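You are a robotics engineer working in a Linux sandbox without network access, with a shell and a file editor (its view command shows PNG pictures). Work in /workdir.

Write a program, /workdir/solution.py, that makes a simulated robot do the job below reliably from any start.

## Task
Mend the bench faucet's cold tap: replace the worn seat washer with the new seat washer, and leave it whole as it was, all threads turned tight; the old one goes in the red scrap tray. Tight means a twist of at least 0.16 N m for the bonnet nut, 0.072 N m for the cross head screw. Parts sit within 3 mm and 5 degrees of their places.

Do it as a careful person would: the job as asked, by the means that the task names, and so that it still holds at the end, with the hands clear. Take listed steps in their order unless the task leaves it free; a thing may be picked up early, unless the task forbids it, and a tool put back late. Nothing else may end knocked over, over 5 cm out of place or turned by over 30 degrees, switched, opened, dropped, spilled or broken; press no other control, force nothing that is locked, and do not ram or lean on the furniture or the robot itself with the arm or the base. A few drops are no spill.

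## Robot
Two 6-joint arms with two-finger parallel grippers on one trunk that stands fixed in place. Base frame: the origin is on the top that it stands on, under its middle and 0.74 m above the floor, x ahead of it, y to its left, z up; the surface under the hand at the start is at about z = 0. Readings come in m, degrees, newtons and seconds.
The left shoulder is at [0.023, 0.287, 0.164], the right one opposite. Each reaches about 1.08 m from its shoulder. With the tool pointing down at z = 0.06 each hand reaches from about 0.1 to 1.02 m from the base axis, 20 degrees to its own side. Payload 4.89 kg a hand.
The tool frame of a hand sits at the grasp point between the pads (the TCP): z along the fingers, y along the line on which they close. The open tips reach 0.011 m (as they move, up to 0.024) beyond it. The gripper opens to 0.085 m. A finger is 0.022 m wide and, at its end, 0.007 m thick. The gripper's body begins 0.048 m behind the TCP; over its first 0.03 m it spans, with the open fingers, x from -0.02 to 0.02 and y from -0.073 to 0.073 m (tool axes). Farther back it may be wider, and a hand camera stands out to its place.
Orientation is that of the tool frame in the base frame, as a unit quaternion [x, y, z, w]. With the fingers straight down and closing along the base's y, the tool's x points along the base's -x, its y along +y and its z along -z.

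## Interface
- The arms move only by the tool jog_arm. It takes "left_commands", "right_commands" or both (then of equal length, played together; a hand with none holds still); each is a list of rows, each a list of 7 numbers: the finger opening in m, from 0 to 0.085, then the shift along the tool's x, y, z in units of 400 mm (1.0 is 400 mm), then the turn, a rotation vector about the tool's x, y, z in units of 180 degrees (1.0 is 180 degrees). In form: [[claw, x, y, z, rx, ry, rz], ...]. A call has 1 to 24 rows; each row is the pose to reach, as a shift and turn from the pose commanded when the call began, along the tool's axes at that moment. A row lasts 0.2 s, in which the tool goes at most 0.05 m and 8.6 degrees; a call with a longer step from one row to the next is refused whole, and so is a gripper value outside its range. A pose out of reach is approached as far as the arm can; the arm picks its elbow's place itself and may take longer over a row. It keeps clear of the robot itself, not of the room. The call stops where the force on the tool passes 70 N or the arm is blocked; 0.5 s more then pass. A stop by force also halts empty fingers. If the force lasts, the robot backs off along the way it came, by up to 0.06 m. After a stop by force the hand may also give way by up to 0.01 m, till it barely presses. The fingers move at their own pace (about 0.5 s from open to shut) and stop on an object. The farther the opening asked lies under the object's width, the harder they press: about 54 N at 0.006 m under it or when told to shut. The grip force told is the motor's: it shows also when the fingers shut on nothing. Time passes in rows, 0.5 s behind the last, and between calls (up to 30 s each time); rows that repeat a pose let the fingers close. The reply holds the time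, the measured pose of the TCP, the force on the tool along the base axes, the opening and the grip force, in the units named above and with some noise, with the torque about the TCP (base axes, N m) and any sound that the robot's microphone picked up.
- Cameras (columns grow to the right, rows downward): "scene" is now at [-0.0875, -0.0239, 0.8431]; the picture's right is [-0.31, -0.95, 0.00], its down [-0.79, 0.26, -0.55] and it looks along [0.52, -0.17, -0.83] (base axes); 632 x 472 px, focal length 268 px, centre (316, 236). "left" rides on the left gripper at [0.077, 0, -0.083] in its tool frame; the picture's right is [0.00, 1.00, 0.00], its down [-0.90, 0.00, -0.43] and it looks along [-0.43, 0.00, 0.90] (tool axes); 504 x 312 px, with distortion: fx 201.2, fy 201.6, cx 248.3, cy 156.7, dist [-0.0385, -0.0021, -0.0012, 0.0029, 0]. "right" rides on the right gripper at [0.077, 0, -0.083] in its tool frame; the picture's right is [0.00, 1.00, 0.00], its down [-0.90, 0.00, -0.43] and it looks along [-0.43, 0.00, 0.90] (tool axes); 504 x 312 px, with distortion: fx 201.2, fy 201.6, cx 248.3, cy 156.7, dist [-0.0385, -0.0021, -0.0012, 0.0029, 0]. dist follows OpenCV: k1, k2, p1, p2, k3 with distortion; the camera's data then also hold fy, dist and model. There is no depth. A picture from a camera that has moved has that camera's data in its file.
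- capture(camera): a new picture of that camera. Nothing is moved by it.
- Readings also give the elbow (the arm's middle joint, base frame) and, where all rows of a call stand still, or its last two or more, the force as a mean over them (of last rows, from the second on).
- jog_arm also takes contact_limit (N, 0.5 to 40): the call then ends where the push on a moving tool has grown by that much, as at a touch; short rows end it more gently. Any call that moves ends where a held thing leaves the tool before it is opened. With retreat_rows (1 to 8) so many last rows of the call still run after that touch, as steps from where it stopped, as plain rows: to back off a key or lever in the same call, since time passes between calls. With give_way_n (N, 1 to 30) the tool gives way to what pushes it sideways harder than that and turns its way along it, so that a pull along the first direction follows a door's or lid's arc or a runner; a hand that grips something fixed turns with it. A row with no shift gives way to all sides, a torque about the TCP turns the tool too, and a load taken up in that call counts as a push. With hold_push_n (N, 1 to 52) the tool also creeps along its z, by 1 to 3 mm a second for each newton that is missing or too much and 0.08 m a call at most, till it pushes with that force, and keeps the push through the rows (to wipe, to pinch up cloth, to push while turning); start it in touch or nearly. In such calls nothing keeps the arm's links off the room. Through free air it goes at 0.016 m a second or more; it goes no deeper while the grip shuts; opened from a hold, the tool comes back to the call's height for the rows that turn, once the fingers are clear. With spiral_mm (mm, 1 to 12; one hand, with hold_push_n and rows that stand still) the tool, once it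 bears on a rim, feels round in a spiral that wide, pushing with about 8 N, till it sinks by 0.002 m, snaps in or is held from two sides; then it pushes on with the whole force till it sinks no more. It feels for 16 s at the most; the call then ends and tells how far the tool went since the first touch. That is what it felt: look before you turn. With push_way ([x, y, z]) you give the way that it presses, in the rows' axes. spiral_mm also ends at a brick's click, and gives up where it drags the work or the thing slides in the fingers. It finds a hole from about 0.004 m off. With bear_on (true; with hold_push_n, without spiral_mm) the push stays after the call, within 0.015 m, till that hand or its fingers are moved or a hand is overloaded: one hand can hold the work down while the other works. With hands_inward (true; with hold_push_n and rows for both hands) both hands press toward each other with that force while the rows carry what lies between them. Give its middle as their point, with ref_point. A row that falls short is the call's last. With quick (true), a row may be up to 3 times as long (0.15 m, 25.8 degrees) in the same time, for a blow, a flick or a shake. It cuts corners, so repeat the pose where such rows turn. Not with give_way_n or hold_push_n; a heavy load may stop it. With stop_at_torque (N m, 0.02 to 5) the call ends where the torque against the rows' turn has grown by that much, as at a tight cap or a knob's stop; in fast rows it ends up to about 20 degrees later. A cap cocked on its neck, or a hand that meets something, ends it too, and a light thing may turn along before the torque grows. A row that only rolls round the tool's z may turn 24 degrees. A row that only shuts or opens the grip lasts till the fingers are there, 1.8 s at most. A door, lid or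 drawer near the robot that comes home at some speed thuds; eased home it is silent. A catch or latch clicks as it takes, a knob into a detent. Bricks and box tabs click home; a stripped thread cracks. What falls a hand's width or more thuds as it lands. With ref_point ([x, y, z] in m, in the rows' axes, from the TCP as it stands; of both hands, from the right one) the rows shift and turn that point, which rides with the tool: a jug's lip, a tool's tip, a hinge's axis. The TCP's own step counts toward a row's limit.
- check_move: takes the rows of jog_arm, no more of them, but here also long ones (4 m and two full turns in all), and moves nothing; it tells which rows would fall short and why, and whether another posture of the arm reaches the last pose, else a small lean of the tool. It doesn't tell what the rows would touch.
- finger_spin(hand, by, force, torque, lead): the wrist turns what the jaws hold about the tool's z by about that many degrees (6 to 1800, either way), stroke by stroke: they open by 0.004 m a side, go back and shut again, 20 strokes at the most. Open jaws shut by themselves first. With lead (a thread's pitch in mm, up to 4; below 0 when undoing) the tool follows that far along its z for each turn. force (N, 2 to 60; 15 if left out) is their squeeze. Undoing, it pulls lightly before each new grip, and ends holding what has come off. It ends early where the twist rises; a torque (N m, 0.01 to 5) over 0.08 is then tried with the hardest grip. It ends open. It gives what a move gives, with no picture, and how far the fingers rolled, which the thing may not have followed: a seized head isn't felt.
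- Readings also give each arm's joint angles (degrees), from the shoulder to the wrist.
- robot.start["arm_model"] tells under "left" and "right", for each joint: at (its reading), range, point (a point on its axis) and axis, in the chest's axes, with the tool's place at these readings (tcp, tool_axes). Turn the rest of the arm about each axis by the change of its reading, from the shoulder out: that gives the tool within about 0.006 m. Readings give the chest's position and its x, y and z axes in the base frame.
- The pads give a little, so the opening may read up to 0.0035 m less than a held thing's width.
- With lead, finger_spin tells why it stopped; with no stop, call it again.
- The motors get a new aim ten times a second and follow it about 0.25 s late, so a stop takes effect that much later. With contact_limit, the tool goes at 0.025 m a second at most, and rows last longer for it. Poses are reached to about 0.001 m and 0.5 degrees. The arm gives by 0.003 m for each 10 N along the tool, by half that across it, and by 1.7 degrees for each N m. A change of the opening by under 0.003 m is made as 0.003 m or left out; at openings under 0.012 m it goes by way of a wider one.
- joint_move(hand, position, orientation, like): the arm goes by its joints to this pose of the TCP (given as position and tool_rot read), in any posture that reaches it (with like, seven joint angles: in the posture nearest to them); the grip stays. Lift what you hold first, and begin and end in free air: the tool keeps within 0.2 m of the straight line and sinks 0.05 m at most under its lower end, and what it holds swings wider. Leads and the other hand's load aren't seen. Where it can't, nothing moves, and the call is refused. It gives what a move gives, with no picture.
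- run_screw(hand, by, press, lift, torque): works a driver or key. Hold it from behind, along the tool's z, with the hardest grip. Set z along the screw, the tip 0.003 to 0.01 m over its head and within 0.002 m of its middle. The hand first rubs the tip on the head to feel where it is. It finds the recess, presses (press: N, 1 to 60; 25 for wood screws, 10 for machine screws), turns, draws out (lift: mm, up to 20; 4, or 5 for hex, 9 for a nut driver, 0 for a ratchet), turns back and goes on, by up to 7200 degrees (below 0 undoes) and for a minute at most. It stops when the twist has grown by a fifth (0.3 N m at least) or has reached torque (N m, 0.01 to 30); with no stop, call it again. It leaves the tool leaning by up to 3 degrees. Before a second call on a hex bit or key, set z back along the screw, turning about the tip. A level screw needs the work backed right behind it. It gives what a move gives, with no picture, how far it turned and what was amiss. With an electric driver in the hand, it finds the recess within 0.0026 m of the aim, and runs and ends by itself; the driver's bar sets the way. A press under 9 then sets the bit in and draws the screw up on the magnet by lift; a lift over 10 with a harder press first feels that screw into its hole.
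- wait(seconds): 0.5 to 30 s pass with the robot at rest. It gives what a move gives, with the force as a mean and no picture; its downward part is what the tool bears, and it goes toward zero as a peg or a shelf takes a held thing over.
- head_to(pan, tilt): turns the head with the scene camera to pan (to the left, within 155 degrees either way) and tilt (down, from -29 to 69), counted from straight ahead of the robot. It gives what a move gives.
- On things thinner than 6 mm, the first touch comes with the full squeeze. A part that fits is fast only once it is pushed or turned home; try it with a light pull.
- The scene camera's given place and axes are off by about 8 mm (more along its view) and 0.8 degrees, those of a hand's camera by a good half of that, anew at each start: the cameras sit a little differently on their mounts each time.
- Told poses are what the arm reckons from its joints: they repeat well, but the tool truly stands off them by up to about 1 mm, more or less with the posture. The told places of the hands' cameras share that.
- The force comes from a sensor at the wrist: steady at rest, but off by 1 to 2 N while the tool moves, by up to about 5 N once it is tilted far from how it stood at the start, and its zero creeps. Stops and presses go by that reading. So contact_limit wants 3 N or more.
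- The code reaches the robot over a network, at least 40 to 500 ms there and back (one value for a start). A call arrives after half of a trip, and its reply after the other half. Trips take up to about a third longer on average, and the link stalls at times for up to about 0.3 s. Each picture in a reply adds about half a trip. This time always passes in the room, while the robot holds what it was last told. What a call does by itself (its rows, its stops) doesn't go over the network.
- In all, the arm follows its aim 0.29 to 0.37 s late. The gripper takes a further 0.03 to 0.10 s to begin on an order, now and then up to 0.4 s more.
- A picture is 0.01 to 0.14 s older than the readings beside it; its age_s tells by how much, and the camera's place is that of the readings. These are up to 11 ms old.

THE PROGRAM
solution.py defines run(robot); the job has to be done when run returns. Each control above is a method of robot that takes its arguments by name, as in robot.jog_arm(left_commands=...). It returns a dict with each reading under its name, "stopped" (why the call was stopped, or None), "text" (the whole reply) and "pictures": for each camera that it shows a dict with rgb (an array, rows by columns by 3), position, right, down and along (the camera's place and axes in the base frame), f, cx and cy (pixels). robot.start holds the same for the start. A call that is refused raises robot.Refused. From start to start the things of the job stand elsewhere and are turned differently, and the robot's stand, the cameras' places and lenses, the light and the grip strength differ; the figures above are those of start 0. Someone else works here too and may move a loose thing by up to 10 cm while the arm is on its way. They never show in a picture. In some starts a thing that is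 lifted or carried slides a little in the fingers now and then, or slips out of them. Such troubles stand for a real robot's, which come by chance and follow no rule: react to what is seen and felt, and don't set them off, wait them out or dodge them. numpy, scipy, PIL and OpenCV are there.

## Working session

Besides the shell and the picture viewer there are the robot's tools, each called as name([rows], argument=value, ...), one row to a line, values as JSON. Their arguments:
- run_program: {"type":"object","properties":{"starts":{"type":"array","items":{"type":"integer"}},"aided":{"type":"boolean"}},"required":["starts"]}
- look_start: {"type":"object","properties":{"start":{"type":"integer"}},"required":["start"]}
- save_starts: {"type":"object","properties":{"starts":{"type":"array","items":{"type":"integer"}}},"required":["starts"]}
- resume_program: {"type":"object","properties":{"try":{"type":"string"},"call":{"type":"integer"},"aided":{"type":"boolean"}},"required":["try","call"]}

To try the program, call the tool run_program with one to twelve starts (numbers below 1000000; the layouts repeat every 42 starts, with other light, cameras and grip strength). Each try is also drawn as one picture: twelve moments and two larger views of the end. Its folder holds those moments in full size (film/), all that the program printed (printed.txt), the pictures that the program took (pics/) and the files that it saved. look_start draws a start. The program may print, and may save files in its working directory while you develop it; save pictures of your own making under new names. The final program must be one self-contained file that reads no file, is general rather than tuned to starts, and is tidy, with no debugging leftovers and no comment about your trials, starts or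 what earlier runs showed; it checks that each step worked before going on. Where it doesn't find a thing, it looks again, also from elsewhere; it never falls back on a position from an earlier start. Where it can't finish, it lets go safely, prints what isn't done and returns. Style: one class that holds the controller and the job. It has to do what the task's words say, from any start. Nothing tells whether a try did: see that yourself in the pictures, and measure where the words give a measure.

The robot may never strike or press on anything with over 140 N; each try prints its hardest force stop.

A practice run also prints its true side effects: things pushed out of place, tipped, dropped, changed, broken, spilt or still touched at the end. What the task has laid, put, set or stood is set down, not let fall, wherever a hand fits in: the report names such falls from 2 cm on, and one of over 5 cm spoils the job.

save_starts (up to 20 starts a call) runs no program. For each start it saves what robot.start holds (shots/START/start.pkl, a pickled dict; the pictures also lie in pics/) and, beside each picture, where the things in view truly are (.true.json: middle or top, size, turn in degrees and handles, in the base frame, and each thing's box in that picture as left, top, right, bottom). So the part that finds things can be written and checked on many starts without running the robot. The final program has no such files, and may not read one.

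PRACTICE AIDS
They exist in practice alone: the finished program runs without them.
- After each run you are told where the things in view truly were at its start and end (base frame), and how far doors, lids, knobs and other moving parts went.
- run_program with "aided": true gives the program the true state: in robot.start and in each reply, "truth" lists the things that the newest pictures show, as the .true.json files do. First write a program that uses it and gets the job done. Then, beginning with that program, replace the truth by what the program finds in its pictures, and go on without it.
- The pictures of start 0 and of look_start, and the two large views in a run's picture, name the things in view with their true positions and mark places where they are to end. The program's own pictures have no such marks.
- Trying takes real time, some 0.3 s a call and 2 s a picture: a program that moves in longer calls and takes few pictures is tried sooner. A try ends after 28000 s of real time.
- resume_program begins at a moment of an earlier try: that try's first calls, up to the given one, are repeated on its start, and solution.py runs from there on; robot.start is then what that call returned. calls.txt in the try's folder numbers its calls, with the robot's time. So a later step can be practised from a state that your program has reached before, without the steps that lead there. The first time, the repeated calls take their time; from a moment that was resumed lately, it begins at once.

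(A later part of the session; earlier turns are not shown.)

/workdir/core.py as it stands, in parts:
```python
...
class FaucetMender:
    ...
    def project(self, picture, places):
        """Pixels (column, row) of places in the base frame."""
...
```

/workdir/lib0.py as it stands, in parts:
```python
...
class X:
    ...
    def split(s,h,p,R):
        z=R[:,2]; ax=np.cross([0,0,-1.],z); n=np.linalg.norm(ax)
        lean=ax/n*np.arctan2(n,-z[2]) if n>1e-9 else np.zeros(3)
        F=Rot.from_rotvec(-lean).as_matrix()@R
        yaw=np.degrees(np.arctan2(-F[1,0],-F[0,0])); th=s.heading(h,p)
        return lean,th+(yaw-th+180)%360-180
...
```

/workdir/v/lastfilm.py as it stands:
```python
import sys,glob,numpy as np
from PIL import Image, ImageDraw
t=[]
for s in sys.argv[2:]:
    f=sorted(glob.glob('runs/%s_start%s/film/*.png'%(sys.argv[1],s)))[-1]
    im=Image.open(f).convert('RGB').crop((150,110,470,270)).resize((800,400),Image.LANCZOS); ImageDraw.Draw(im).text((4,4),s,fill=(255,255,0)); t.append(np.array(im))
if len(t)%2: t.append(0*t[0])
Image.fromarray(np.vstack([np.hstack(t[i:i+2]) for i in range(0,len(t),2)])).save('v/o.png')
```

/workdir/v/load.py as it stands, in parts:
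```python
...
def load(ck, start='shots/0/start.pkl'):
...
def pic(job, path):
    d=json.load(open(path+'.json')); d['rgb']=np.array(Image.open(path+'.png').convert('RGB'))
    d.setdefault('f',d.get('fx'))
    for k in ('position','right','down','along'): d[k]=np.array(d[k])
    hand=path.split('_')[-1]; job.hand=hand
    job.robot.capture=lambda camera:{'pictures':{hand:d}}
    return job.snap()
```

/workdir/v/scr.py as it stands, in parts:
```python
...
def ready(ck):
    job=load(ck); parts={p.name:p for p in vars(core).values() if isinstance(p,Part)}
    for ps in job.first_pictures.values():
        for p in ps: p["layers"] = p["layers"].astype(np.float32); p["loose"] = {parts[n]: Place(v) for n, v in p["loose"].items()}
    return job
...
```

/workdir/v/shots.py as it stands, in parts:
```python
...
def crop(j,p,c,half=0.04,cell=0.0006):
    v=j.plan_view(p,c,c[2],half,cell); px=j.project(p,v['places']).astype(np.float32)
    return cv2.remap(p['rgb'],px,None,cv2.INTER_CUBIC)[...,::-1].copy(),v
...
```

View /workdir/v/o.png

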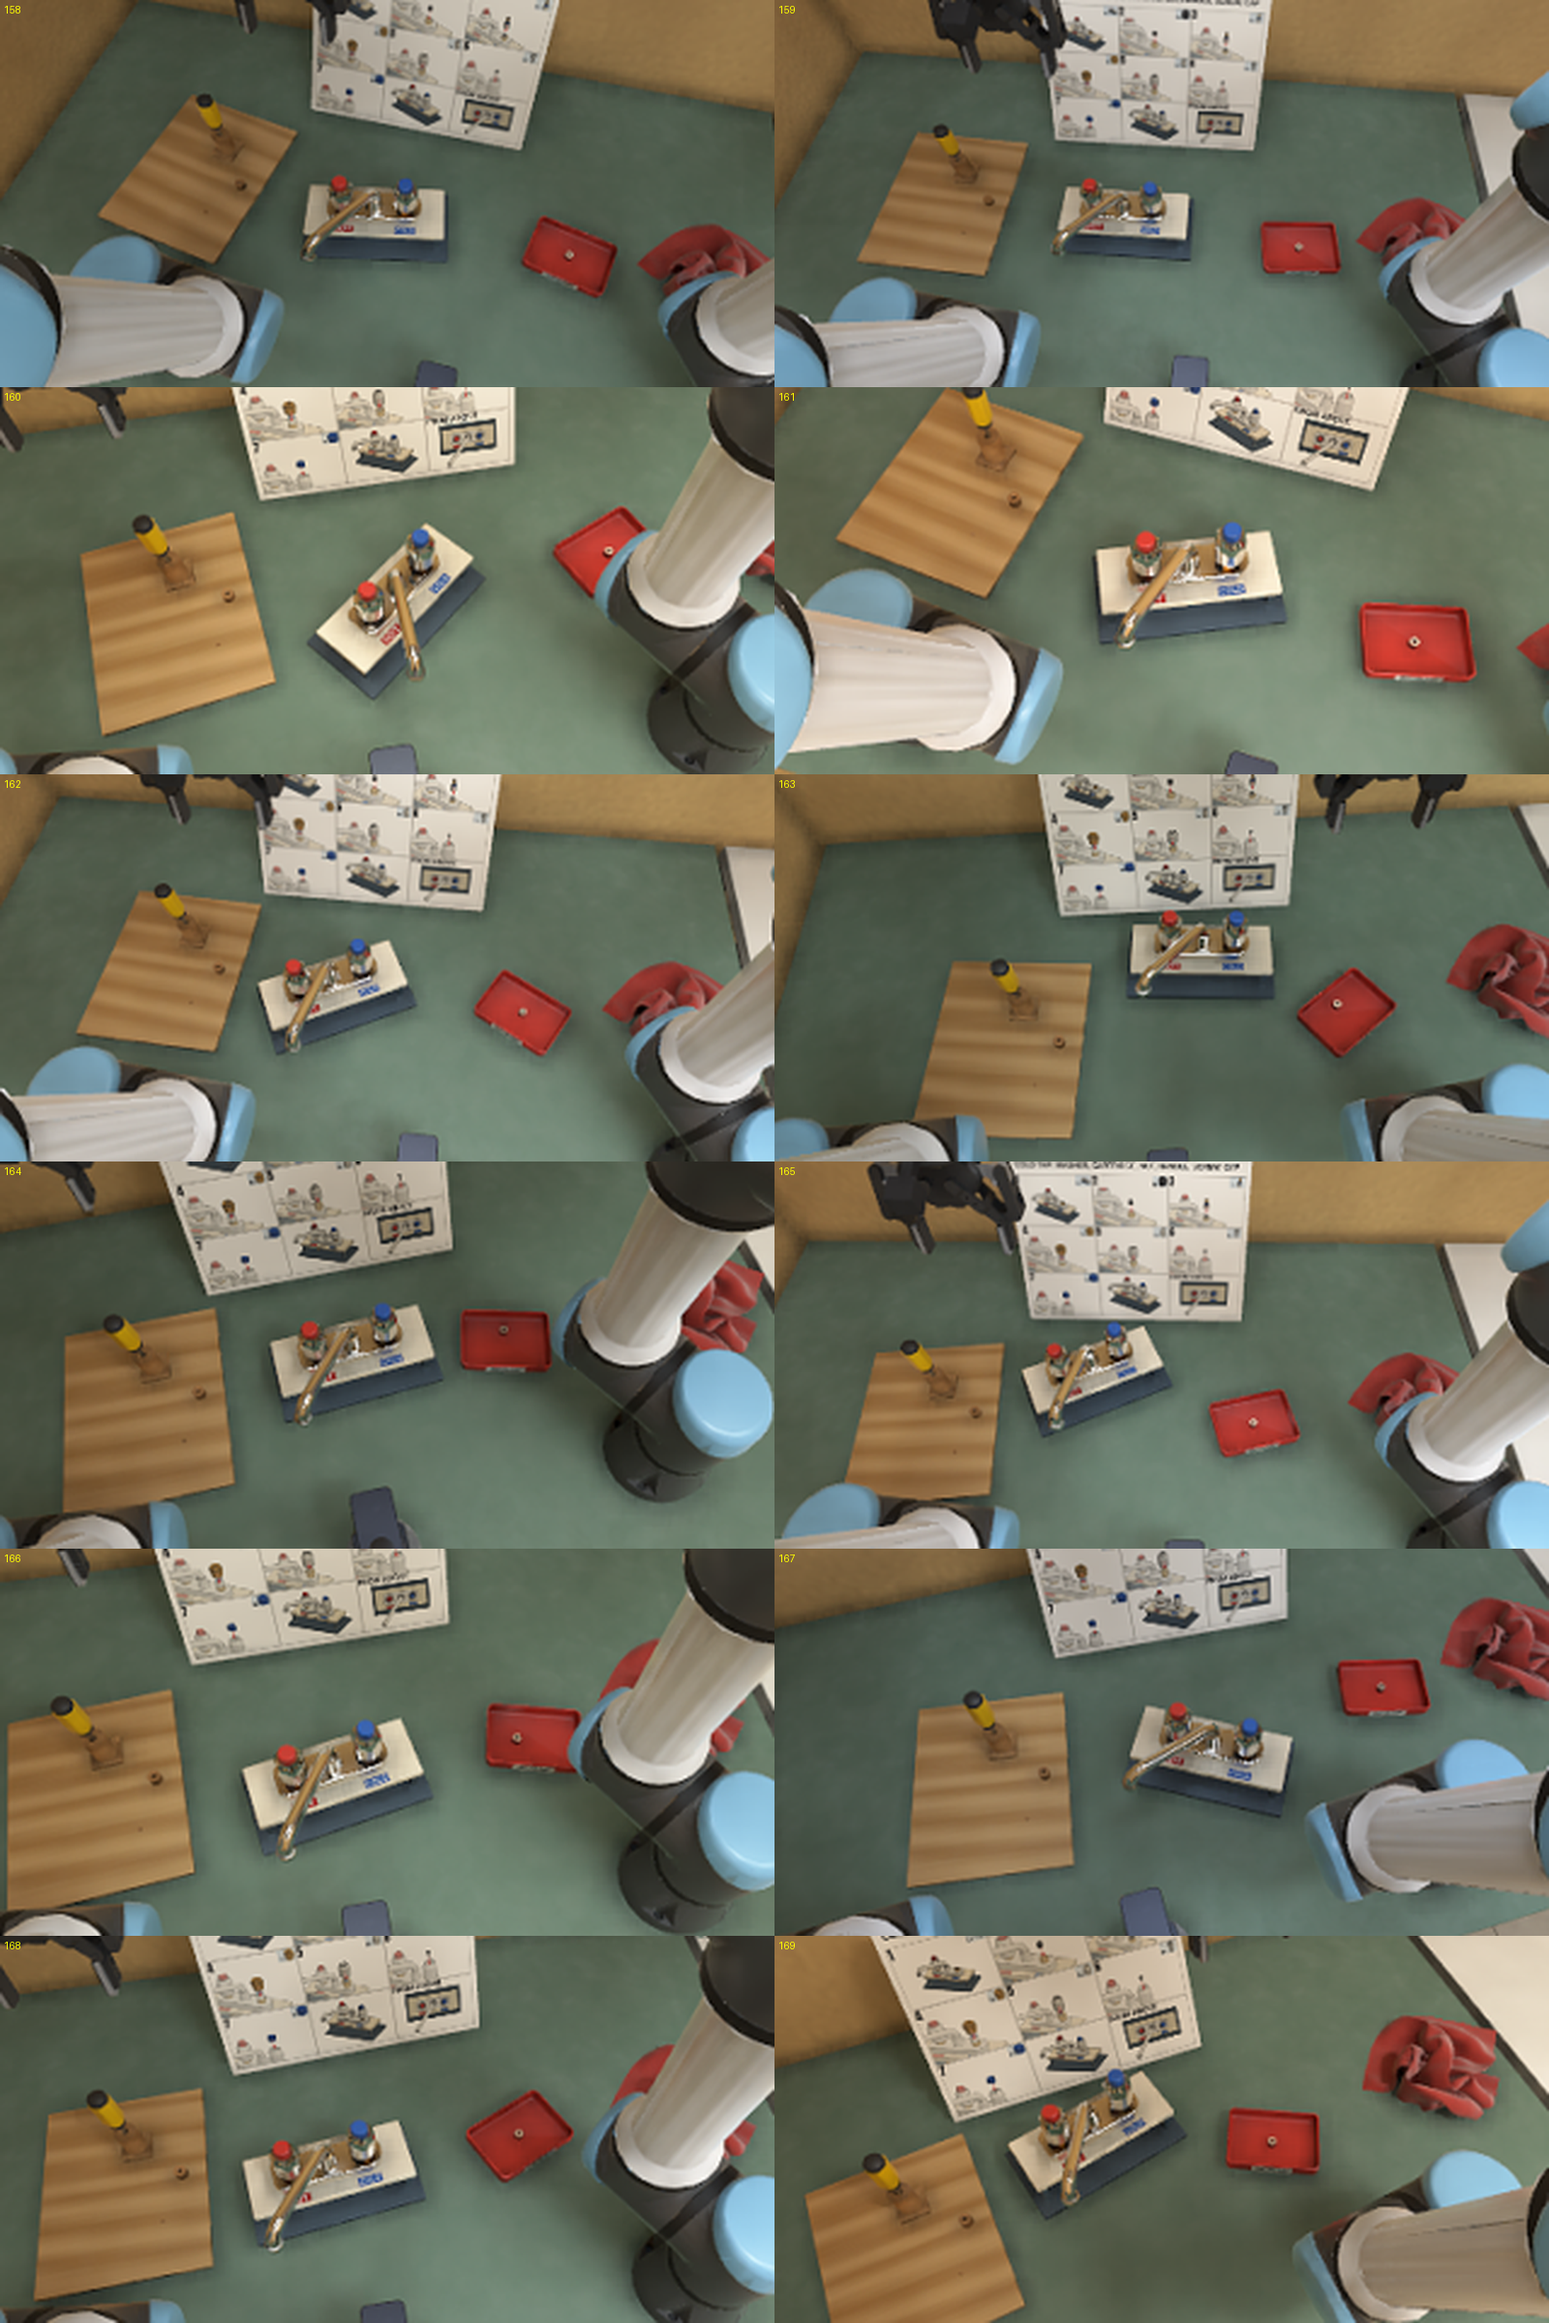

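run_program(starts=[170,171,172,173,174,175,176,177,178,179,180,181])

```text
start 170: the program ran to its end; ended at 1030 s after 596 calls; force stops 0; side effects: none; picture: runs/101_start170/film.png
truly, at the start (base frame, m): bench faucet middle [0.28, -0.101, 0.077], turned -89.0 degrees; new seat washer middle [0.272, 0.081, 0.006], turned -123.0 degrees; fluted cold handle middle [0.31, -0.152, 0.116], turned -89.0 degrees; blue button cap middle [0.31, -0.152, 0.144], turned -89.0 degrees; scrap top [0.329, -0.403, 0.004], turned -112.0 degrees; faucet leaflet middle [0.621, -0.181, 0.133], turned -88.0 degrees; red shop towel middle [0.323, -0.674, 0.018], its own corners [[0.279, -0.665, 0.001], [0.243, -0.732, 0.015], [0.362, -0.822, 0.003], [0.341, -0.547, 0.001]], 33% lying open; short cross screwdriver middle [0.352, 0.21, 0.086], turned -99.0 degrees; red scrap tray middle [0.329, -0.403, 0.011], turned -112.0 degrees
truly, at the end (base frame, m): bench faucet middle [0.28, -0.102, 0.077], turned -89.0 degrees; new seat washer middle [0.309, -0.152, 0.096], turned 49.0 degrees; fluted cold handle middle [0.31, -0.152, 0.116], turned -89.0 degrees; blue button cap middle [0.31, -0.152, 0.144], turned -89.0 degrees; worn seat washer middle [0.328, -0.403, 0.01], turned 154.0 degrees; scrap top [0.329, -0.403, 0.004], turned -112.0 degrees; red scrap tray middle [0.329, -0.403, 0.011], turned -112.0 degrees; faucet leaflet middle [0.621, -0.181, 0.133], turned -88.0 degrees
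The cold tap has its new washer and is whole again.

start 171: the program ran to its end; ended at 1101 s after 657 calls; force stops 0; side effects: none; picture: runs/101_start171/film.png
truly, at the start (base frame, m): bench faucet middle [0.232, -0.174, 0.077], turned -128.0 degrees; fluted cold handle middle [0.224, -0.231, 0.116], turned -128.0 degrees; blue button cap middle [0.224, -0.231, 0.144], turned -128.0 degrees; faucet leaflet middle [0.525, -0.143, 0.133], turned -90.0 degrees; short cross screwdriver middle [0.32, 0.138, 0.086], turned -89.0 degrees; red scrap tray middle [0.213, -0.446, 0.011], turned -88.0 degrees; red shop towel middle [0.223, -0.724, 0.018], its own corners [[0.179, -0.715, 0.001], [0.144, -0.782, 0.015], [0.262, -0.872, 0.003], [0.241, -0.597, 0.001]], 33% lying open
truly, at the end (base frame, m): bench faucet middle [0.232, -0.173, 0.077], turned -129.0 degrees; new seat washer middle [0.223, -0.231, 0.096], turned 1.0 degrees; fluted cold handle middle [0.223, -0.231, 0.116], turned -128.0 degrees; blue button cap middle [0.223, -0.231, 0.144], turned -117.0 degrees; worn seat washer middle [0.21, -0.445, 0.01], turned -169.0 degrees; scrap top [0.213, -0.446, 0.004], turned -88.0 degrees; faucet leaflet middle [0.525, -0.143, 0.133], turned -90.0 degrees
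The cold tap has its new washer and is whole again.

start 172: the program ran to its end; ended at 1554 s after 849 calls; force stops 0; side effects: none; picture: runs/101_start172/film.png
truly, at the start (base frame, m): bench faucet middle [0.301, 0.018, 0.077], turned -114.0 degrees; fluted cold handle middle [0.308, -0.04, 0.116], turned -114.0 degrees; blue button cap middle [0.308, -0.04, 0.144], turned -114.0 degrees; scrap top [0.31, -0.283, 0.004], turned -103.0 degrees; faucet leaflet middle [0.616, 0.076, 0.133], turned -90.0 degrees; short cross screwdriver middle [0.376, 0.357, 0.086], turned -80.0 degrees
truly, at the end (base frame, m): bench faucet middle [0.301, 0.019, 0.077], turned -114.0 degrees; fluted cold handle middle [0.307, -0.04, 0.116], turned -114.0 degrees; blue button cap middle [0.307, -0.04, 0.144], turned -102.0 degrees; bonnet nut middle [0.307, -0.04, 0.099], turned -165.0 degrees; worn seat washer middle [0.315, -0.264, 0.01], turned -99.0 degrees; scrap top [0.308, -0.286, 0.004], turned -103.0 degrees; short cross screwdriver middle [0.371, 0.356, 0.086], turned -81.0 degrees; faucet parts board middle [0.31, 0.366, 0.03], turned -80.0 degrees; red shop towel middle [0.323, -0.524, 0.018], its own corners [[0.279, -0.515, 0.001], [0.243, -0.582, 0.015], [0.362, -0.672, 0.003], [0.341, -0.397, 0.001]], 33% lying open
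Looking for the bonnet nut, which has slipped out of the fingers.
The cold tap has its new washer and is whole again.

start 173: the program ran to its end; ended at 1119 s after 622 calls; force stops 0; side effects: none; picture: runs/101_start173/film.png
truly, at the start (base frame, m): bench faucet middle [0.306, 0.067, 0.077], turned -137.0 degrees; fluted cold handle middle [0.289, 0.011, 0.116], turned -137.0 degrees; blue button cap middle [0.289, 0.011, 0.144], turned -137.0 degrees; scrap top [0.34, -0.205, 0.004], turned -120.0 degrees; short cross screwdriver middle [0.445, 0.379, 0.086], turned -98.0 degrees; faucet leaflet middle [0.614, -0.009, 0.133], turned -92.0 degrees; red scrap tray middle [0.34, -0.205, 0.011], turned -120.0 degrees
truly, at the end (base frame, m): bench faucet middle [0.306, 0.067, 0.077], turned -137.0 degrees; fluted cold handle middle [0.289, 0.012, 0.116], turned -144.0 degrees; blue button cap middle [0.289, 0.011, 0.144], turned -137.0 degrees; bonnet nut middle [0.288, 0.011, 0.099], turned 17.0 degrees; worn seat washer middle [0.34, -0.205, 0.01], turned 125.0 degrees; scrap top [0.34, -0.205, 0.004], turned -120.0 degrees; short cross screwdriver middle [0.441, 0.377, 0.086], turned -99.0 degrees; faucet parts board middle [0.385, 0.406, 0.03], turned -99.0 degrees; red shop towel middle [0.323, -0.524, 0.018], its own corners [[0.279, -0.515, 0.001], [0.243, -0.582, 0.015], [0.361, -0.673, 0.003], [0.341, -0.397, 0.001]], 33% lying open
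The cold tap has its new washer and is whole again.

start 174: the program ran to its end; ended at 1056 s after 593 calls; force stops 0; side effects: none; picture: runs/101_start174/film.png
truly, at the start (base frame, m): bench faucet middle [0.266, 0.115, 0.077], turned -56.0 degrees; fluted cold handle middle [0.319, 0.089, 0.116], turned -56.0 degrees; blue button cap middle [0.319, 0.089, 0.144], turned -56.0 degrees; scrap top [0.318, -0.134, 0.004], turned -96.0 degrees; short cross screwdriver middle [0.423, 0.468, 0.086], turned -90.0 degrees; faucet leaflet middle [0.624, 0.096, 0.133], turned -90.0 degrees; red scrap tray middle [0.318, -0.134, 0.011], turned -96.0 degrees; faucet parts board middle [0.362, 0.487, 0.03], turned -90.0 degrees
truly, at the end (base frame, m): bench faucet middle [0.266, 0.114, 0.077], turned -56.0 degrees; fluted cold handle middle [0.319, 0.089, 0.116], turned -57.0 degrees; blue button cap middle [0.319, 0.089, 0.144], turned -41.0 degrees; bonnet nut middle [0.319, 0.088, 0.099], turned 89.0 degrees; scrap top [0.318, -0.134, 0.004], turned -96.0 degrees; short cross screwdriver middle [0.422, 0.464, 0.086], turned -90.0 degrees; faucet leaflet middle [0.624, 0.096, 0.133], turned -90.0 degrees
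The cold tap has its new washer and is whole again.

start 175: the program ran to its end; ended at 1110 s after 604 calls; force stops 0; side effects: none; picture: runs/101_start175/film.png
truly, at the start (base frame, m): bench faucet middle [0.289, -0.122, 0.077], turned -63.0 degrees; fluted cold handle middle [0.338, -0.154, 0.116], turned -63.0 degrees; blue button cap middle [0.338, -0.154, 0.144], turned -63.0 degrees; scrap top [0.339, -0.388, 0.004], turned -73.0 degrees; faucet leaflet middle [0.61, -0.012, 0.133], turned -85.0 degrees; red scrap tray middle [0.339, -0.388, 0.011], turned -73.0 degrees; red shop towel middle [0.323, -0.674, 0.018], its own corners [[0.279, -0.665, 0.001], [0.243, -0.732, 0.015], [0.362, -0.822, 0.003], [0.341, -0.547, 0.001]], 33% lying open; short cross screwdriver middle [0.358, 0.215, 0.086], turned -81.0 degrees
truly, at the end (base frame, m): bench faucet middle [0.289, -0.122, 0.077], turned -64.0 degrees; new seat washer middle [0.337, -0.155, 0.096], turned 88.0 degrees; fluted cold handle middle [0.337, -0.154, 0.116], turned -59.0 degrees; blue button cap middle [0.337, -0.154, 0.144], turned -69.0 degrees; worn seat washer middle [0.34, -0.388, 0.01], turned -22.0 degrees; scrap top [0.339, -0.388, 0.004], turned -73.0 degrees; red scrap tray middle [0.339, -0.388, 0.011], turned -73.0 degrees
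The cold tap has its new washer and is whole again.

start 176: the program ran to its end; ended at 1270 s after 714 calls; force stops 0; side effects: none; picture: runs/101_start176/film.png
truly, at the start (base frame, m): bench faucet middle [0.376, -0.038, 0.077], turned -76.0 degrees; fluted cold handle middle [0.416, -0.08, 0.116], turned -76.0 degrees; blue button cap middle [0.416, -0.08, 0.144], turned -76.0 degrees; scrap top [0.338, -0.338, 0.004], turned -113.0 degrees; faucet leaflet middle [0.625, -0.075, 0.133], turned -90.0 degrees; short cross screwdriver middle [0.376, 0.261, 0.086], turned -94.0 degrees; red scrap tray middle [0.338, -0.338, 0.011], turned -113.0 degrees
truly, at the end (base frame, m): bench faucet middle [0.376, -0.038, 0.077], turned -76.0 degrees; fluted cold handle middle [0.416, -0.08, 0.116], turned -161.0 degrees; blue button cap middle [0.416, -0.08, 0.144], turned -76.0 degrees; worn seat washer middle [0.369, -0.311, 0.01], turned -57.0 degrees; scrap top [0.338, -0.338, 0.004], turned -113.0 degrees; short cross screwdriver middle [0.375, 0.262, 0.086], turned -95.0 degrees; faucet parts board middle [0.315, 0.285, 0.03], turned -94.0 degrees; red shop towel middle [0.323, -0.624, 0.018], its own corners [[0.279, -0.615, 0.001], [0.243, -0.682, 0.015], [0.362, -0.772, 0.003], [0.341, -0.497, 0.001]], 33% lying open
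The cold tap has its new washer and is whole again.

start 177: the program ran to its end; ended at 1104 s after 637 calls; force stops 0; side effects: none; picture: runs/101_start177/film.png
truly, at the start (base frame, m): bench faucet middle [0.189, -0.094, 0.077], turned -103.0 degrees; fluted cold handle middle [0.206, -0.15, 0.116], turned -103.0 degrees; blue button cap middle [0.206, -0.15, 0.144], turned -103.0 degrees; scrap top [0.259, -0.427, 0.004], turned -53.0 degrees; faucet leaflet middle [0.548, 0.014, 0.133], turned -90.0 degrees; red scrap tray middle [0.259, -0.427, 0.011], turned -53.0 degrees; short cross screwdriver middle [0.315, 0.206, 0.086], turned -97.0 degrees; red shop towel middle [0.273, -0.674, 0.018], its own corners [[0.229, -0.665, 0.001], [0.193, -0.732, 0.015], [0.312, -0.822, 0.003], [0.291, -0.547, 0.001]], 33% lying open
truly, at the end (base frame, m): bench faucet middle [0.189, -0.094, 0.077], turned -103.0 degrees; new seat washer middle [0.206, -0.15, 0.096], turned 167.0 degrees; fluted cold handle middle [0.206, -0.15, 0.116], turned -103.0 degrees; blue button cap middle [0.206, -0.149, 0.144], turned -104.0 degrees; worn seat washer middle [0.257, -0.421, 0.01], turned 179.0 degrees; scrap top [0.259, -0.427, 0.004], turned -53.0 degrees; red scrap tray middle [0.259, -0.427, 0.011], turned -53.0 degrees
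The cold tap has its new washer and is whole again.

start 178: the program ran to its end; ended at 1272 s after 599 calls; force stops 0; side effects: none; picture: runs/101_start178/film.png
truly, at the start (base frame, m): bench faucet middle [0.238, 0.141, 0.077], turned -54.0 degrees; fluted cold handle middle [0.291, 0.117, 0.116], turned -54.0 degrees; blue button cap middle [0.291, 0.117, 0.144], turned -54.0 degrees; scrap top [0.306, -0.132, 0.004], turned -63.0 degrees; short cross screwdriver middle [0.368, 0.48, 0.086], turned -74.0 degrees; faucet leaflet middle [0.623, 0.133, 0.133], turned -88.0 degrees; red scrap tray middle [0.306, -0.132, 0.011], turned -63.0 degrees; faucet parts board middle [0.304, 0.482, 0.03], turned -74.0 degrees
truly, at the end (base frame, m): bench faucet middle [0.238, 0.141, 0.077], turned -54.0 degrees; fluted cold handle middle [0.292, 0.117, 0.116], turned -55.0 degrees; blue button cap middle [0.292, 0.117, 0.144], turned -55.0 degrees; bonnet nut middle [0.291, 0.117, 0.099], turned 92.0 degrees; worn seat washer middle [0.308, -0.132, 0.01], turned -52.0 degrees; scrap top [0.306, -0.132, 0.004], turned -63.0 degrees; short cross screwdriver middle [0.368, 0.48, 0.086], turned -74.0 degrees; faucet leaflet middle [0.623, 0.133, 0.133], turned -88.0 degrees
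The cold tap has its new washer and is whole again.

start 179: the program ran to its end; ended at 1087 s after 603 calls; force stops 0; side effects: none; picture: runs/101_start179/film.png
truly, at the start (base frame, m): bench faucet middle [0.205, -0.166, 0.077], turned -78.0 degrees; new seat washer middle [0.086, 0.131, 0.006], turned 158.0 degrees; fluted cold handle middle [0.244, -0.21, 0.116], turned -78.0 degrees; blue button cap middle [0.244, -0.21, 0.144], turned -78.0 degrees; scrap top [0.244, -0.456, 0.004], turned -108.0 degrees; short cross screwdriver middle [0.324, 0.135, 0.086], turned -90.0 degrees; faucet leaflet middle [0.515, -0.215, 0.133], turned -90.0 degrees; faucet parts board middle [0.263, 0.154, 0.03], turned -90.0 degrees
truly, at the end (base frame, m): bench faucet middle [0.205, -0.167, 0.077], turned -78.0 degrees; new seat washer middle [0.243, -0.21, 0.096], turned -69.0 degrees; fluted cold handle middle [0.244, -0.21, 0.116], turned -78.0 degrees; blue button cap middle [0.244, -0.21, 0.144], turned -78.0 degrees; worn seat washer middle [0.262, -0.462, 0.01], turned 168.0 degrees; scrap top [0.244, -0.456, 0.004], turned -108.0 degrees; faucet leaflet middle [0.515, -0.215, 0.133], turned -90.0 degrees
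The cold tap has its new washer and is whole again.

start 180: the program ran to its end; ended at 1239 s after 594 calls; force stops 0; side effects: none; picture: runs/101_start180/film.png
truly, at the start (base frame, m): bench faucet middle [0.26, 0.065, 0.077], turned -61.0 degrees; fluted cold handle middle [0.31, 0.034, 0.116], turned -61.0 degrees; blue button cap middle [0.31, 0.034, 0.144], turned -61.0 degrees; scrap top [0.298, -0.24, 0.004], turned -69.0 degrees; short cross screwdriver middle [0.396, 0.371, 0.086], turned -85.0 degrees; faucet leaflet middle [0.623, 0.051, 0.133], turned -91.0 degrees; red scrap tray middle [0.298, -0.24, 0.011], turned -69.0 degrees
truly, at the end (base frame, m): bench faucet middle [0.26, 0.065, 0.077], turned -61.0 degrees; fluted cold handle middle [0.31, 0.034, 0.116], turned -61.0 degrees; blue button cap middle [0.31, 0.034, 0.144], turned -61.0 degrees; bonnet nut middle [0.31, 0.034, 0.099], turned 81.0 degrees; worn seat washer middle [0.298, -0.239, 0.01], turned -99.0 degrees; scrap top [0.298, -0.24, 0.004], turned -69.0 degrees; short cross screwdriver middle [0.392, 0.369, 0.086], turned -86.0 degrees; faucet parts board middle [0.33, 0.385, 0.03], turned -85.0 degrees; red shop towel middle [0.323, -0.524, 0.018], its own corners [[0.279, -0.515, 0.001], [0.243, -0.582, 0.015], [0.361, -0.673, 0.003], [0.341, -0.397, 0.001]], 33% lying open
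The cold tap has its new washer and is whole again.

start 181: the program ran to its end; ended at 1017 s after 608 calls; force stops 0; side effects: none; picture: runs/101_start181/film.png
truly, at the start (base frame, m): bench faucet middle [0.272, -0.155, 0.077], turned -109.0 degrees; fluted cold handle middle [0.282, -0.212, 0.116], turned -109.0 degrees; blue button cap middle [0.282, -0.212, 0.144], turned -109.0 degrees; scrap top [0.325, -0.439, 0.004], turned -102.0 degrees; faucet leaflet middle [0.629, -0.217, 0.133], turned -89.0 degrees; short cross screwdriver middle [0.409, 0.19, 0.086], turned -86.0 degrees; red scrap tray middle [0.325, -0.439, 0.011], turned -102.0 degrees; red shop towel middle [0.323, -0.724, 0.018], its own corners [[0.279, -0.715, 0.001], [0.244, -0.782, 0.015], [0.362, -0.872, 0.003], [0.341, -0.597, 0.001]], 33% lying open
truly, at the end (base frame, m): bench faucet middle [0.271, -0.155, 0.077], turned -109.0 degrees; new seat washer middle [0.282, -0.212, 0.096], turned -82.0 degrees; fluted cold handle middle [0.282, -0.212, 0.116], turned -109.0 degrees; blue button cap middle [0.282, -0.212, 0.144], turned -109.0 degrees; worn seat washer middle [0.326, -0.44, 0.01], turned 147.0 degrees; scrap top [0.325, -0.439, 0.004], turned -102.0 degrees; faucet leaflet middle [0.629, -0.217, 0.133], turned -89.0 degrees; red scrap tray middle [0.325, -0.439, 0.011], turned -102.0 degrees
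The cold tap has its new washer and is whole again.
```

```bash
cd /workdir; cmp core.py solution.py && cmp solution.py runs/101_start170/solution.py && echo same; python v/lastfilm.py 101 170 171 172 173 174 175 176 177 178 179 180 181 && python -c "
from PIL import Image
im=Image.open('v/o.png'); im.resize((1200,1800),Image.LANCZOS).save('v/o.png')"
cat > v/close.py <<'E'
import sys; sys.path.insert(0,'v')
from scr import *
job=ready('runs/094_start137/x_ck286.pkl'); rows=[]
files=sorted((f[:-4] for f in glob.glob('runs/096_start137/pics/*right.png')+glob.glob('runs/095_start137/pics/*right.png')))
ps=[pic(job,f) for f in files if int(f.split('/')[-1].split('_')[0])>300]
for c in (np.array([0.36,-0.528,0.03]),np.array([0.34,-0.34,0.01]),np.array([0.244,-0.21,0.12])):
    ok=[]
    for p in ps:
        u=job.project(p,c); d=(c-p['position'])@p['along']
        if d>0.04 and 50<u[0]<454 and 45<u[1]<230: ok.append((d,u,p))
    t=[]
    for d,u,p in sorted(ok,key=lambda o:o[0])[:4]:
        r=201*0.034/d; t.append(np.array(Image.fromarray(p['rgb']).crop((u[0]-r,u[1]-r,u[0]+r,u[1]+r)).resize((300,300),Image.LANCZOS)))
    t+=[np.zeros((300,300,3),np.uint8)]*(4-len(t)); rows.append(np.hstack(t))
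Image.fromarray(np.vstack(rows)).save('v/o2.png')
E
python v/close.py; python - <<'E'
import json,glob
for f in sorted(glob.glob('/workdir/shots/*/pics/*.true.json'))[:6]:
    d=json.load(open(f)); d=d if isinstance(d,list) else d.get('things',d)
    hits=[o for o in d if any(k in o.get('name','') for k in ('handle','cap'))]
    if hits: print(*hits,sep='\n'); break
E
```

```text
same
{'name': 'fluted cold handle', 'centre': [0.291, -0.002, 0.116], 'size': [0.04, 0.04, 0.048], 'yaw': -82.0, 'tilt': 0, 'foot_top_z': [0.092, 0.14]}
{'name': 'blue button cap', 'centre': [0.291, -0.002, 0.144], 'size': [0.022, 0.022, 0.014], 'yaw': -82.0, 'tilt': 0, 'foot_top_z': [0.137, 0.15]}
```

View /workdir/v/o.png

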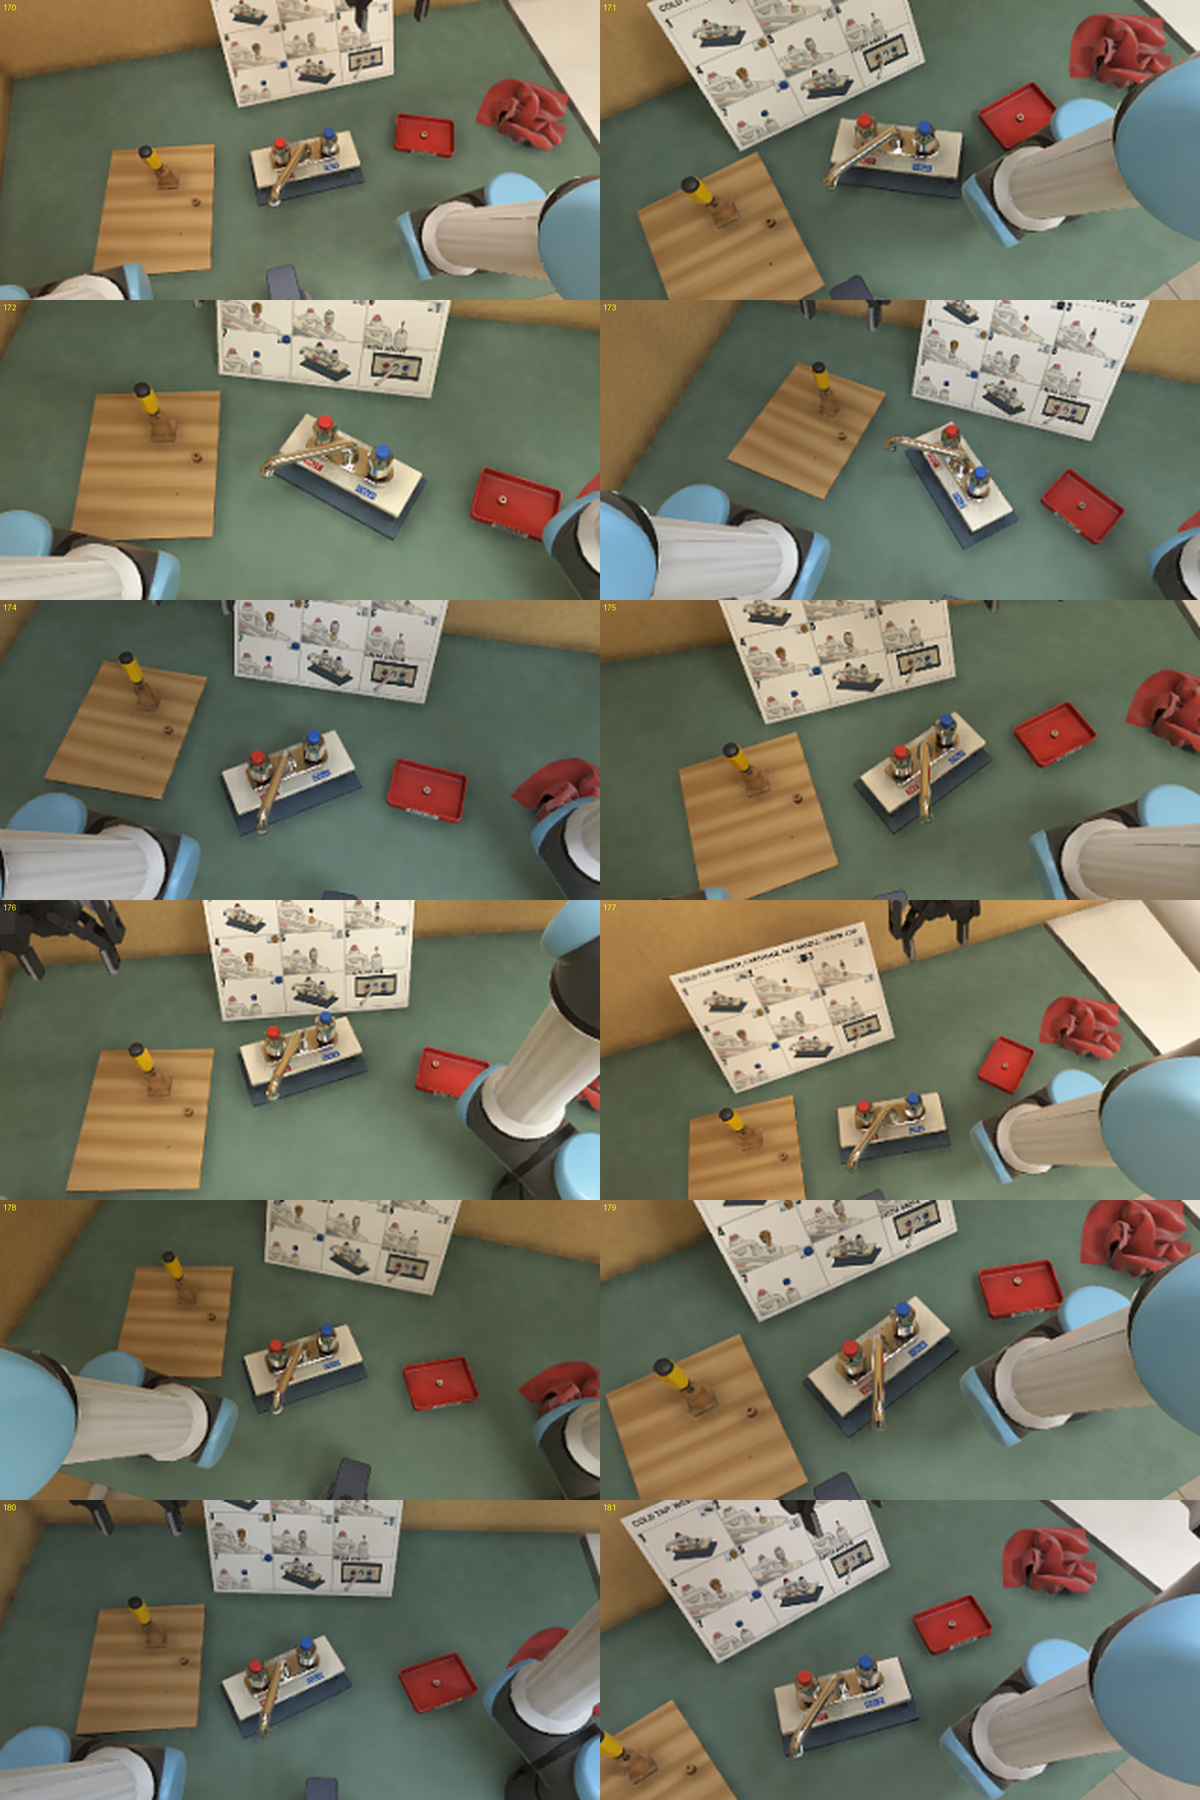

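View /workdir/v/o2.png

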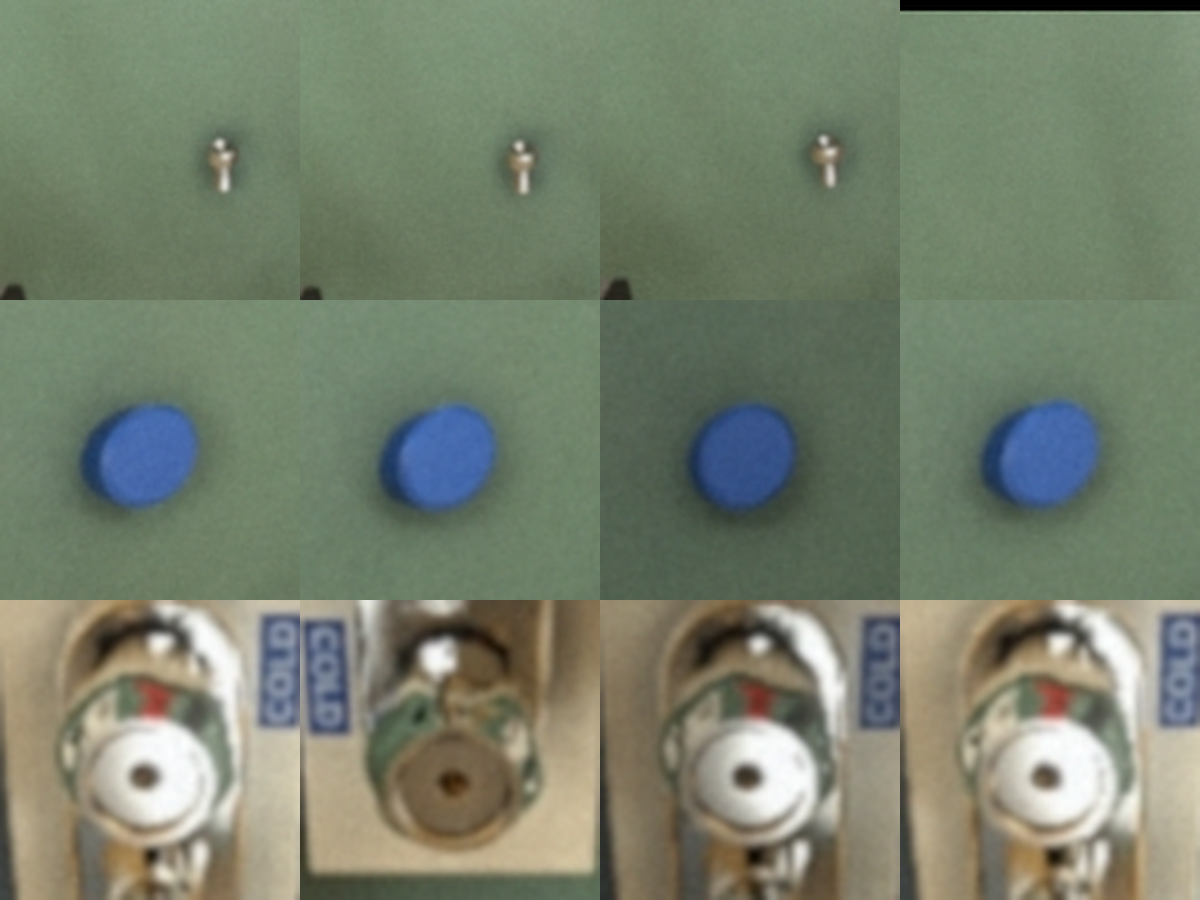

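```bash
cd /workdir && cmp solution.py runs/100_start158/solution.py && cmp solution.py runs/101_start181/solution.py && echo "same file as in both batches"; python -m py_compile solution.py && echo compiles; grep -n "^class \|^import \|^from " solution.py; echo "-- leftovers:"; grep -n -i -E "\bopen\(|pickle|truth|imwrite|\.save|debug|TODO:|start [0-9]|practice" solution.py; echo "-- prints:"; grep -n "print(" solution.py; python - <<'E'
import re
s=open('/workdir/solution.py').read()
names=re.findall(r'def (\w+)\(',s)+re.findall(r'^([A-Z_]+) =',s,re.M)
print('unused:',[n for n in names if len(re.findall(r'\b'+n+r'\b',s))<2 and n!='run'])
E
```

```text
same file as in both batches
compiles
7:from collections import namedtuple
8:from contextlib import suppress
9:from functools import partial
10:from itertools import chain, cycle, islice, product, takewhile
12:import cv2
13:import numpy as np
14:from scipy import ndimage
15:from scipy.optimize import least_squares
16:from scipy.spatial import cKDTree
17:from scipy.spatial.transform import Rotation
103:class OutOfReach(RuntimeError):
107:class NotSeen(RuntimeError):
114:class Missed(RuntimeError):
118:class Dropped(RuntimeError):
167:class FaucetMender:
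-- leftovers:
1747:            while self.todo:
-- prints:
1738:            print(f"Looking for the {drop.part.name}, which has slipped out of the fingers.")
1749:            print("The cold tap has its new washer and is whole again.")
1751:            print(f"Stopped: {trouble}. Not done: {'; '.join(step[0] for step in self.todo)}.")
unused: []
```

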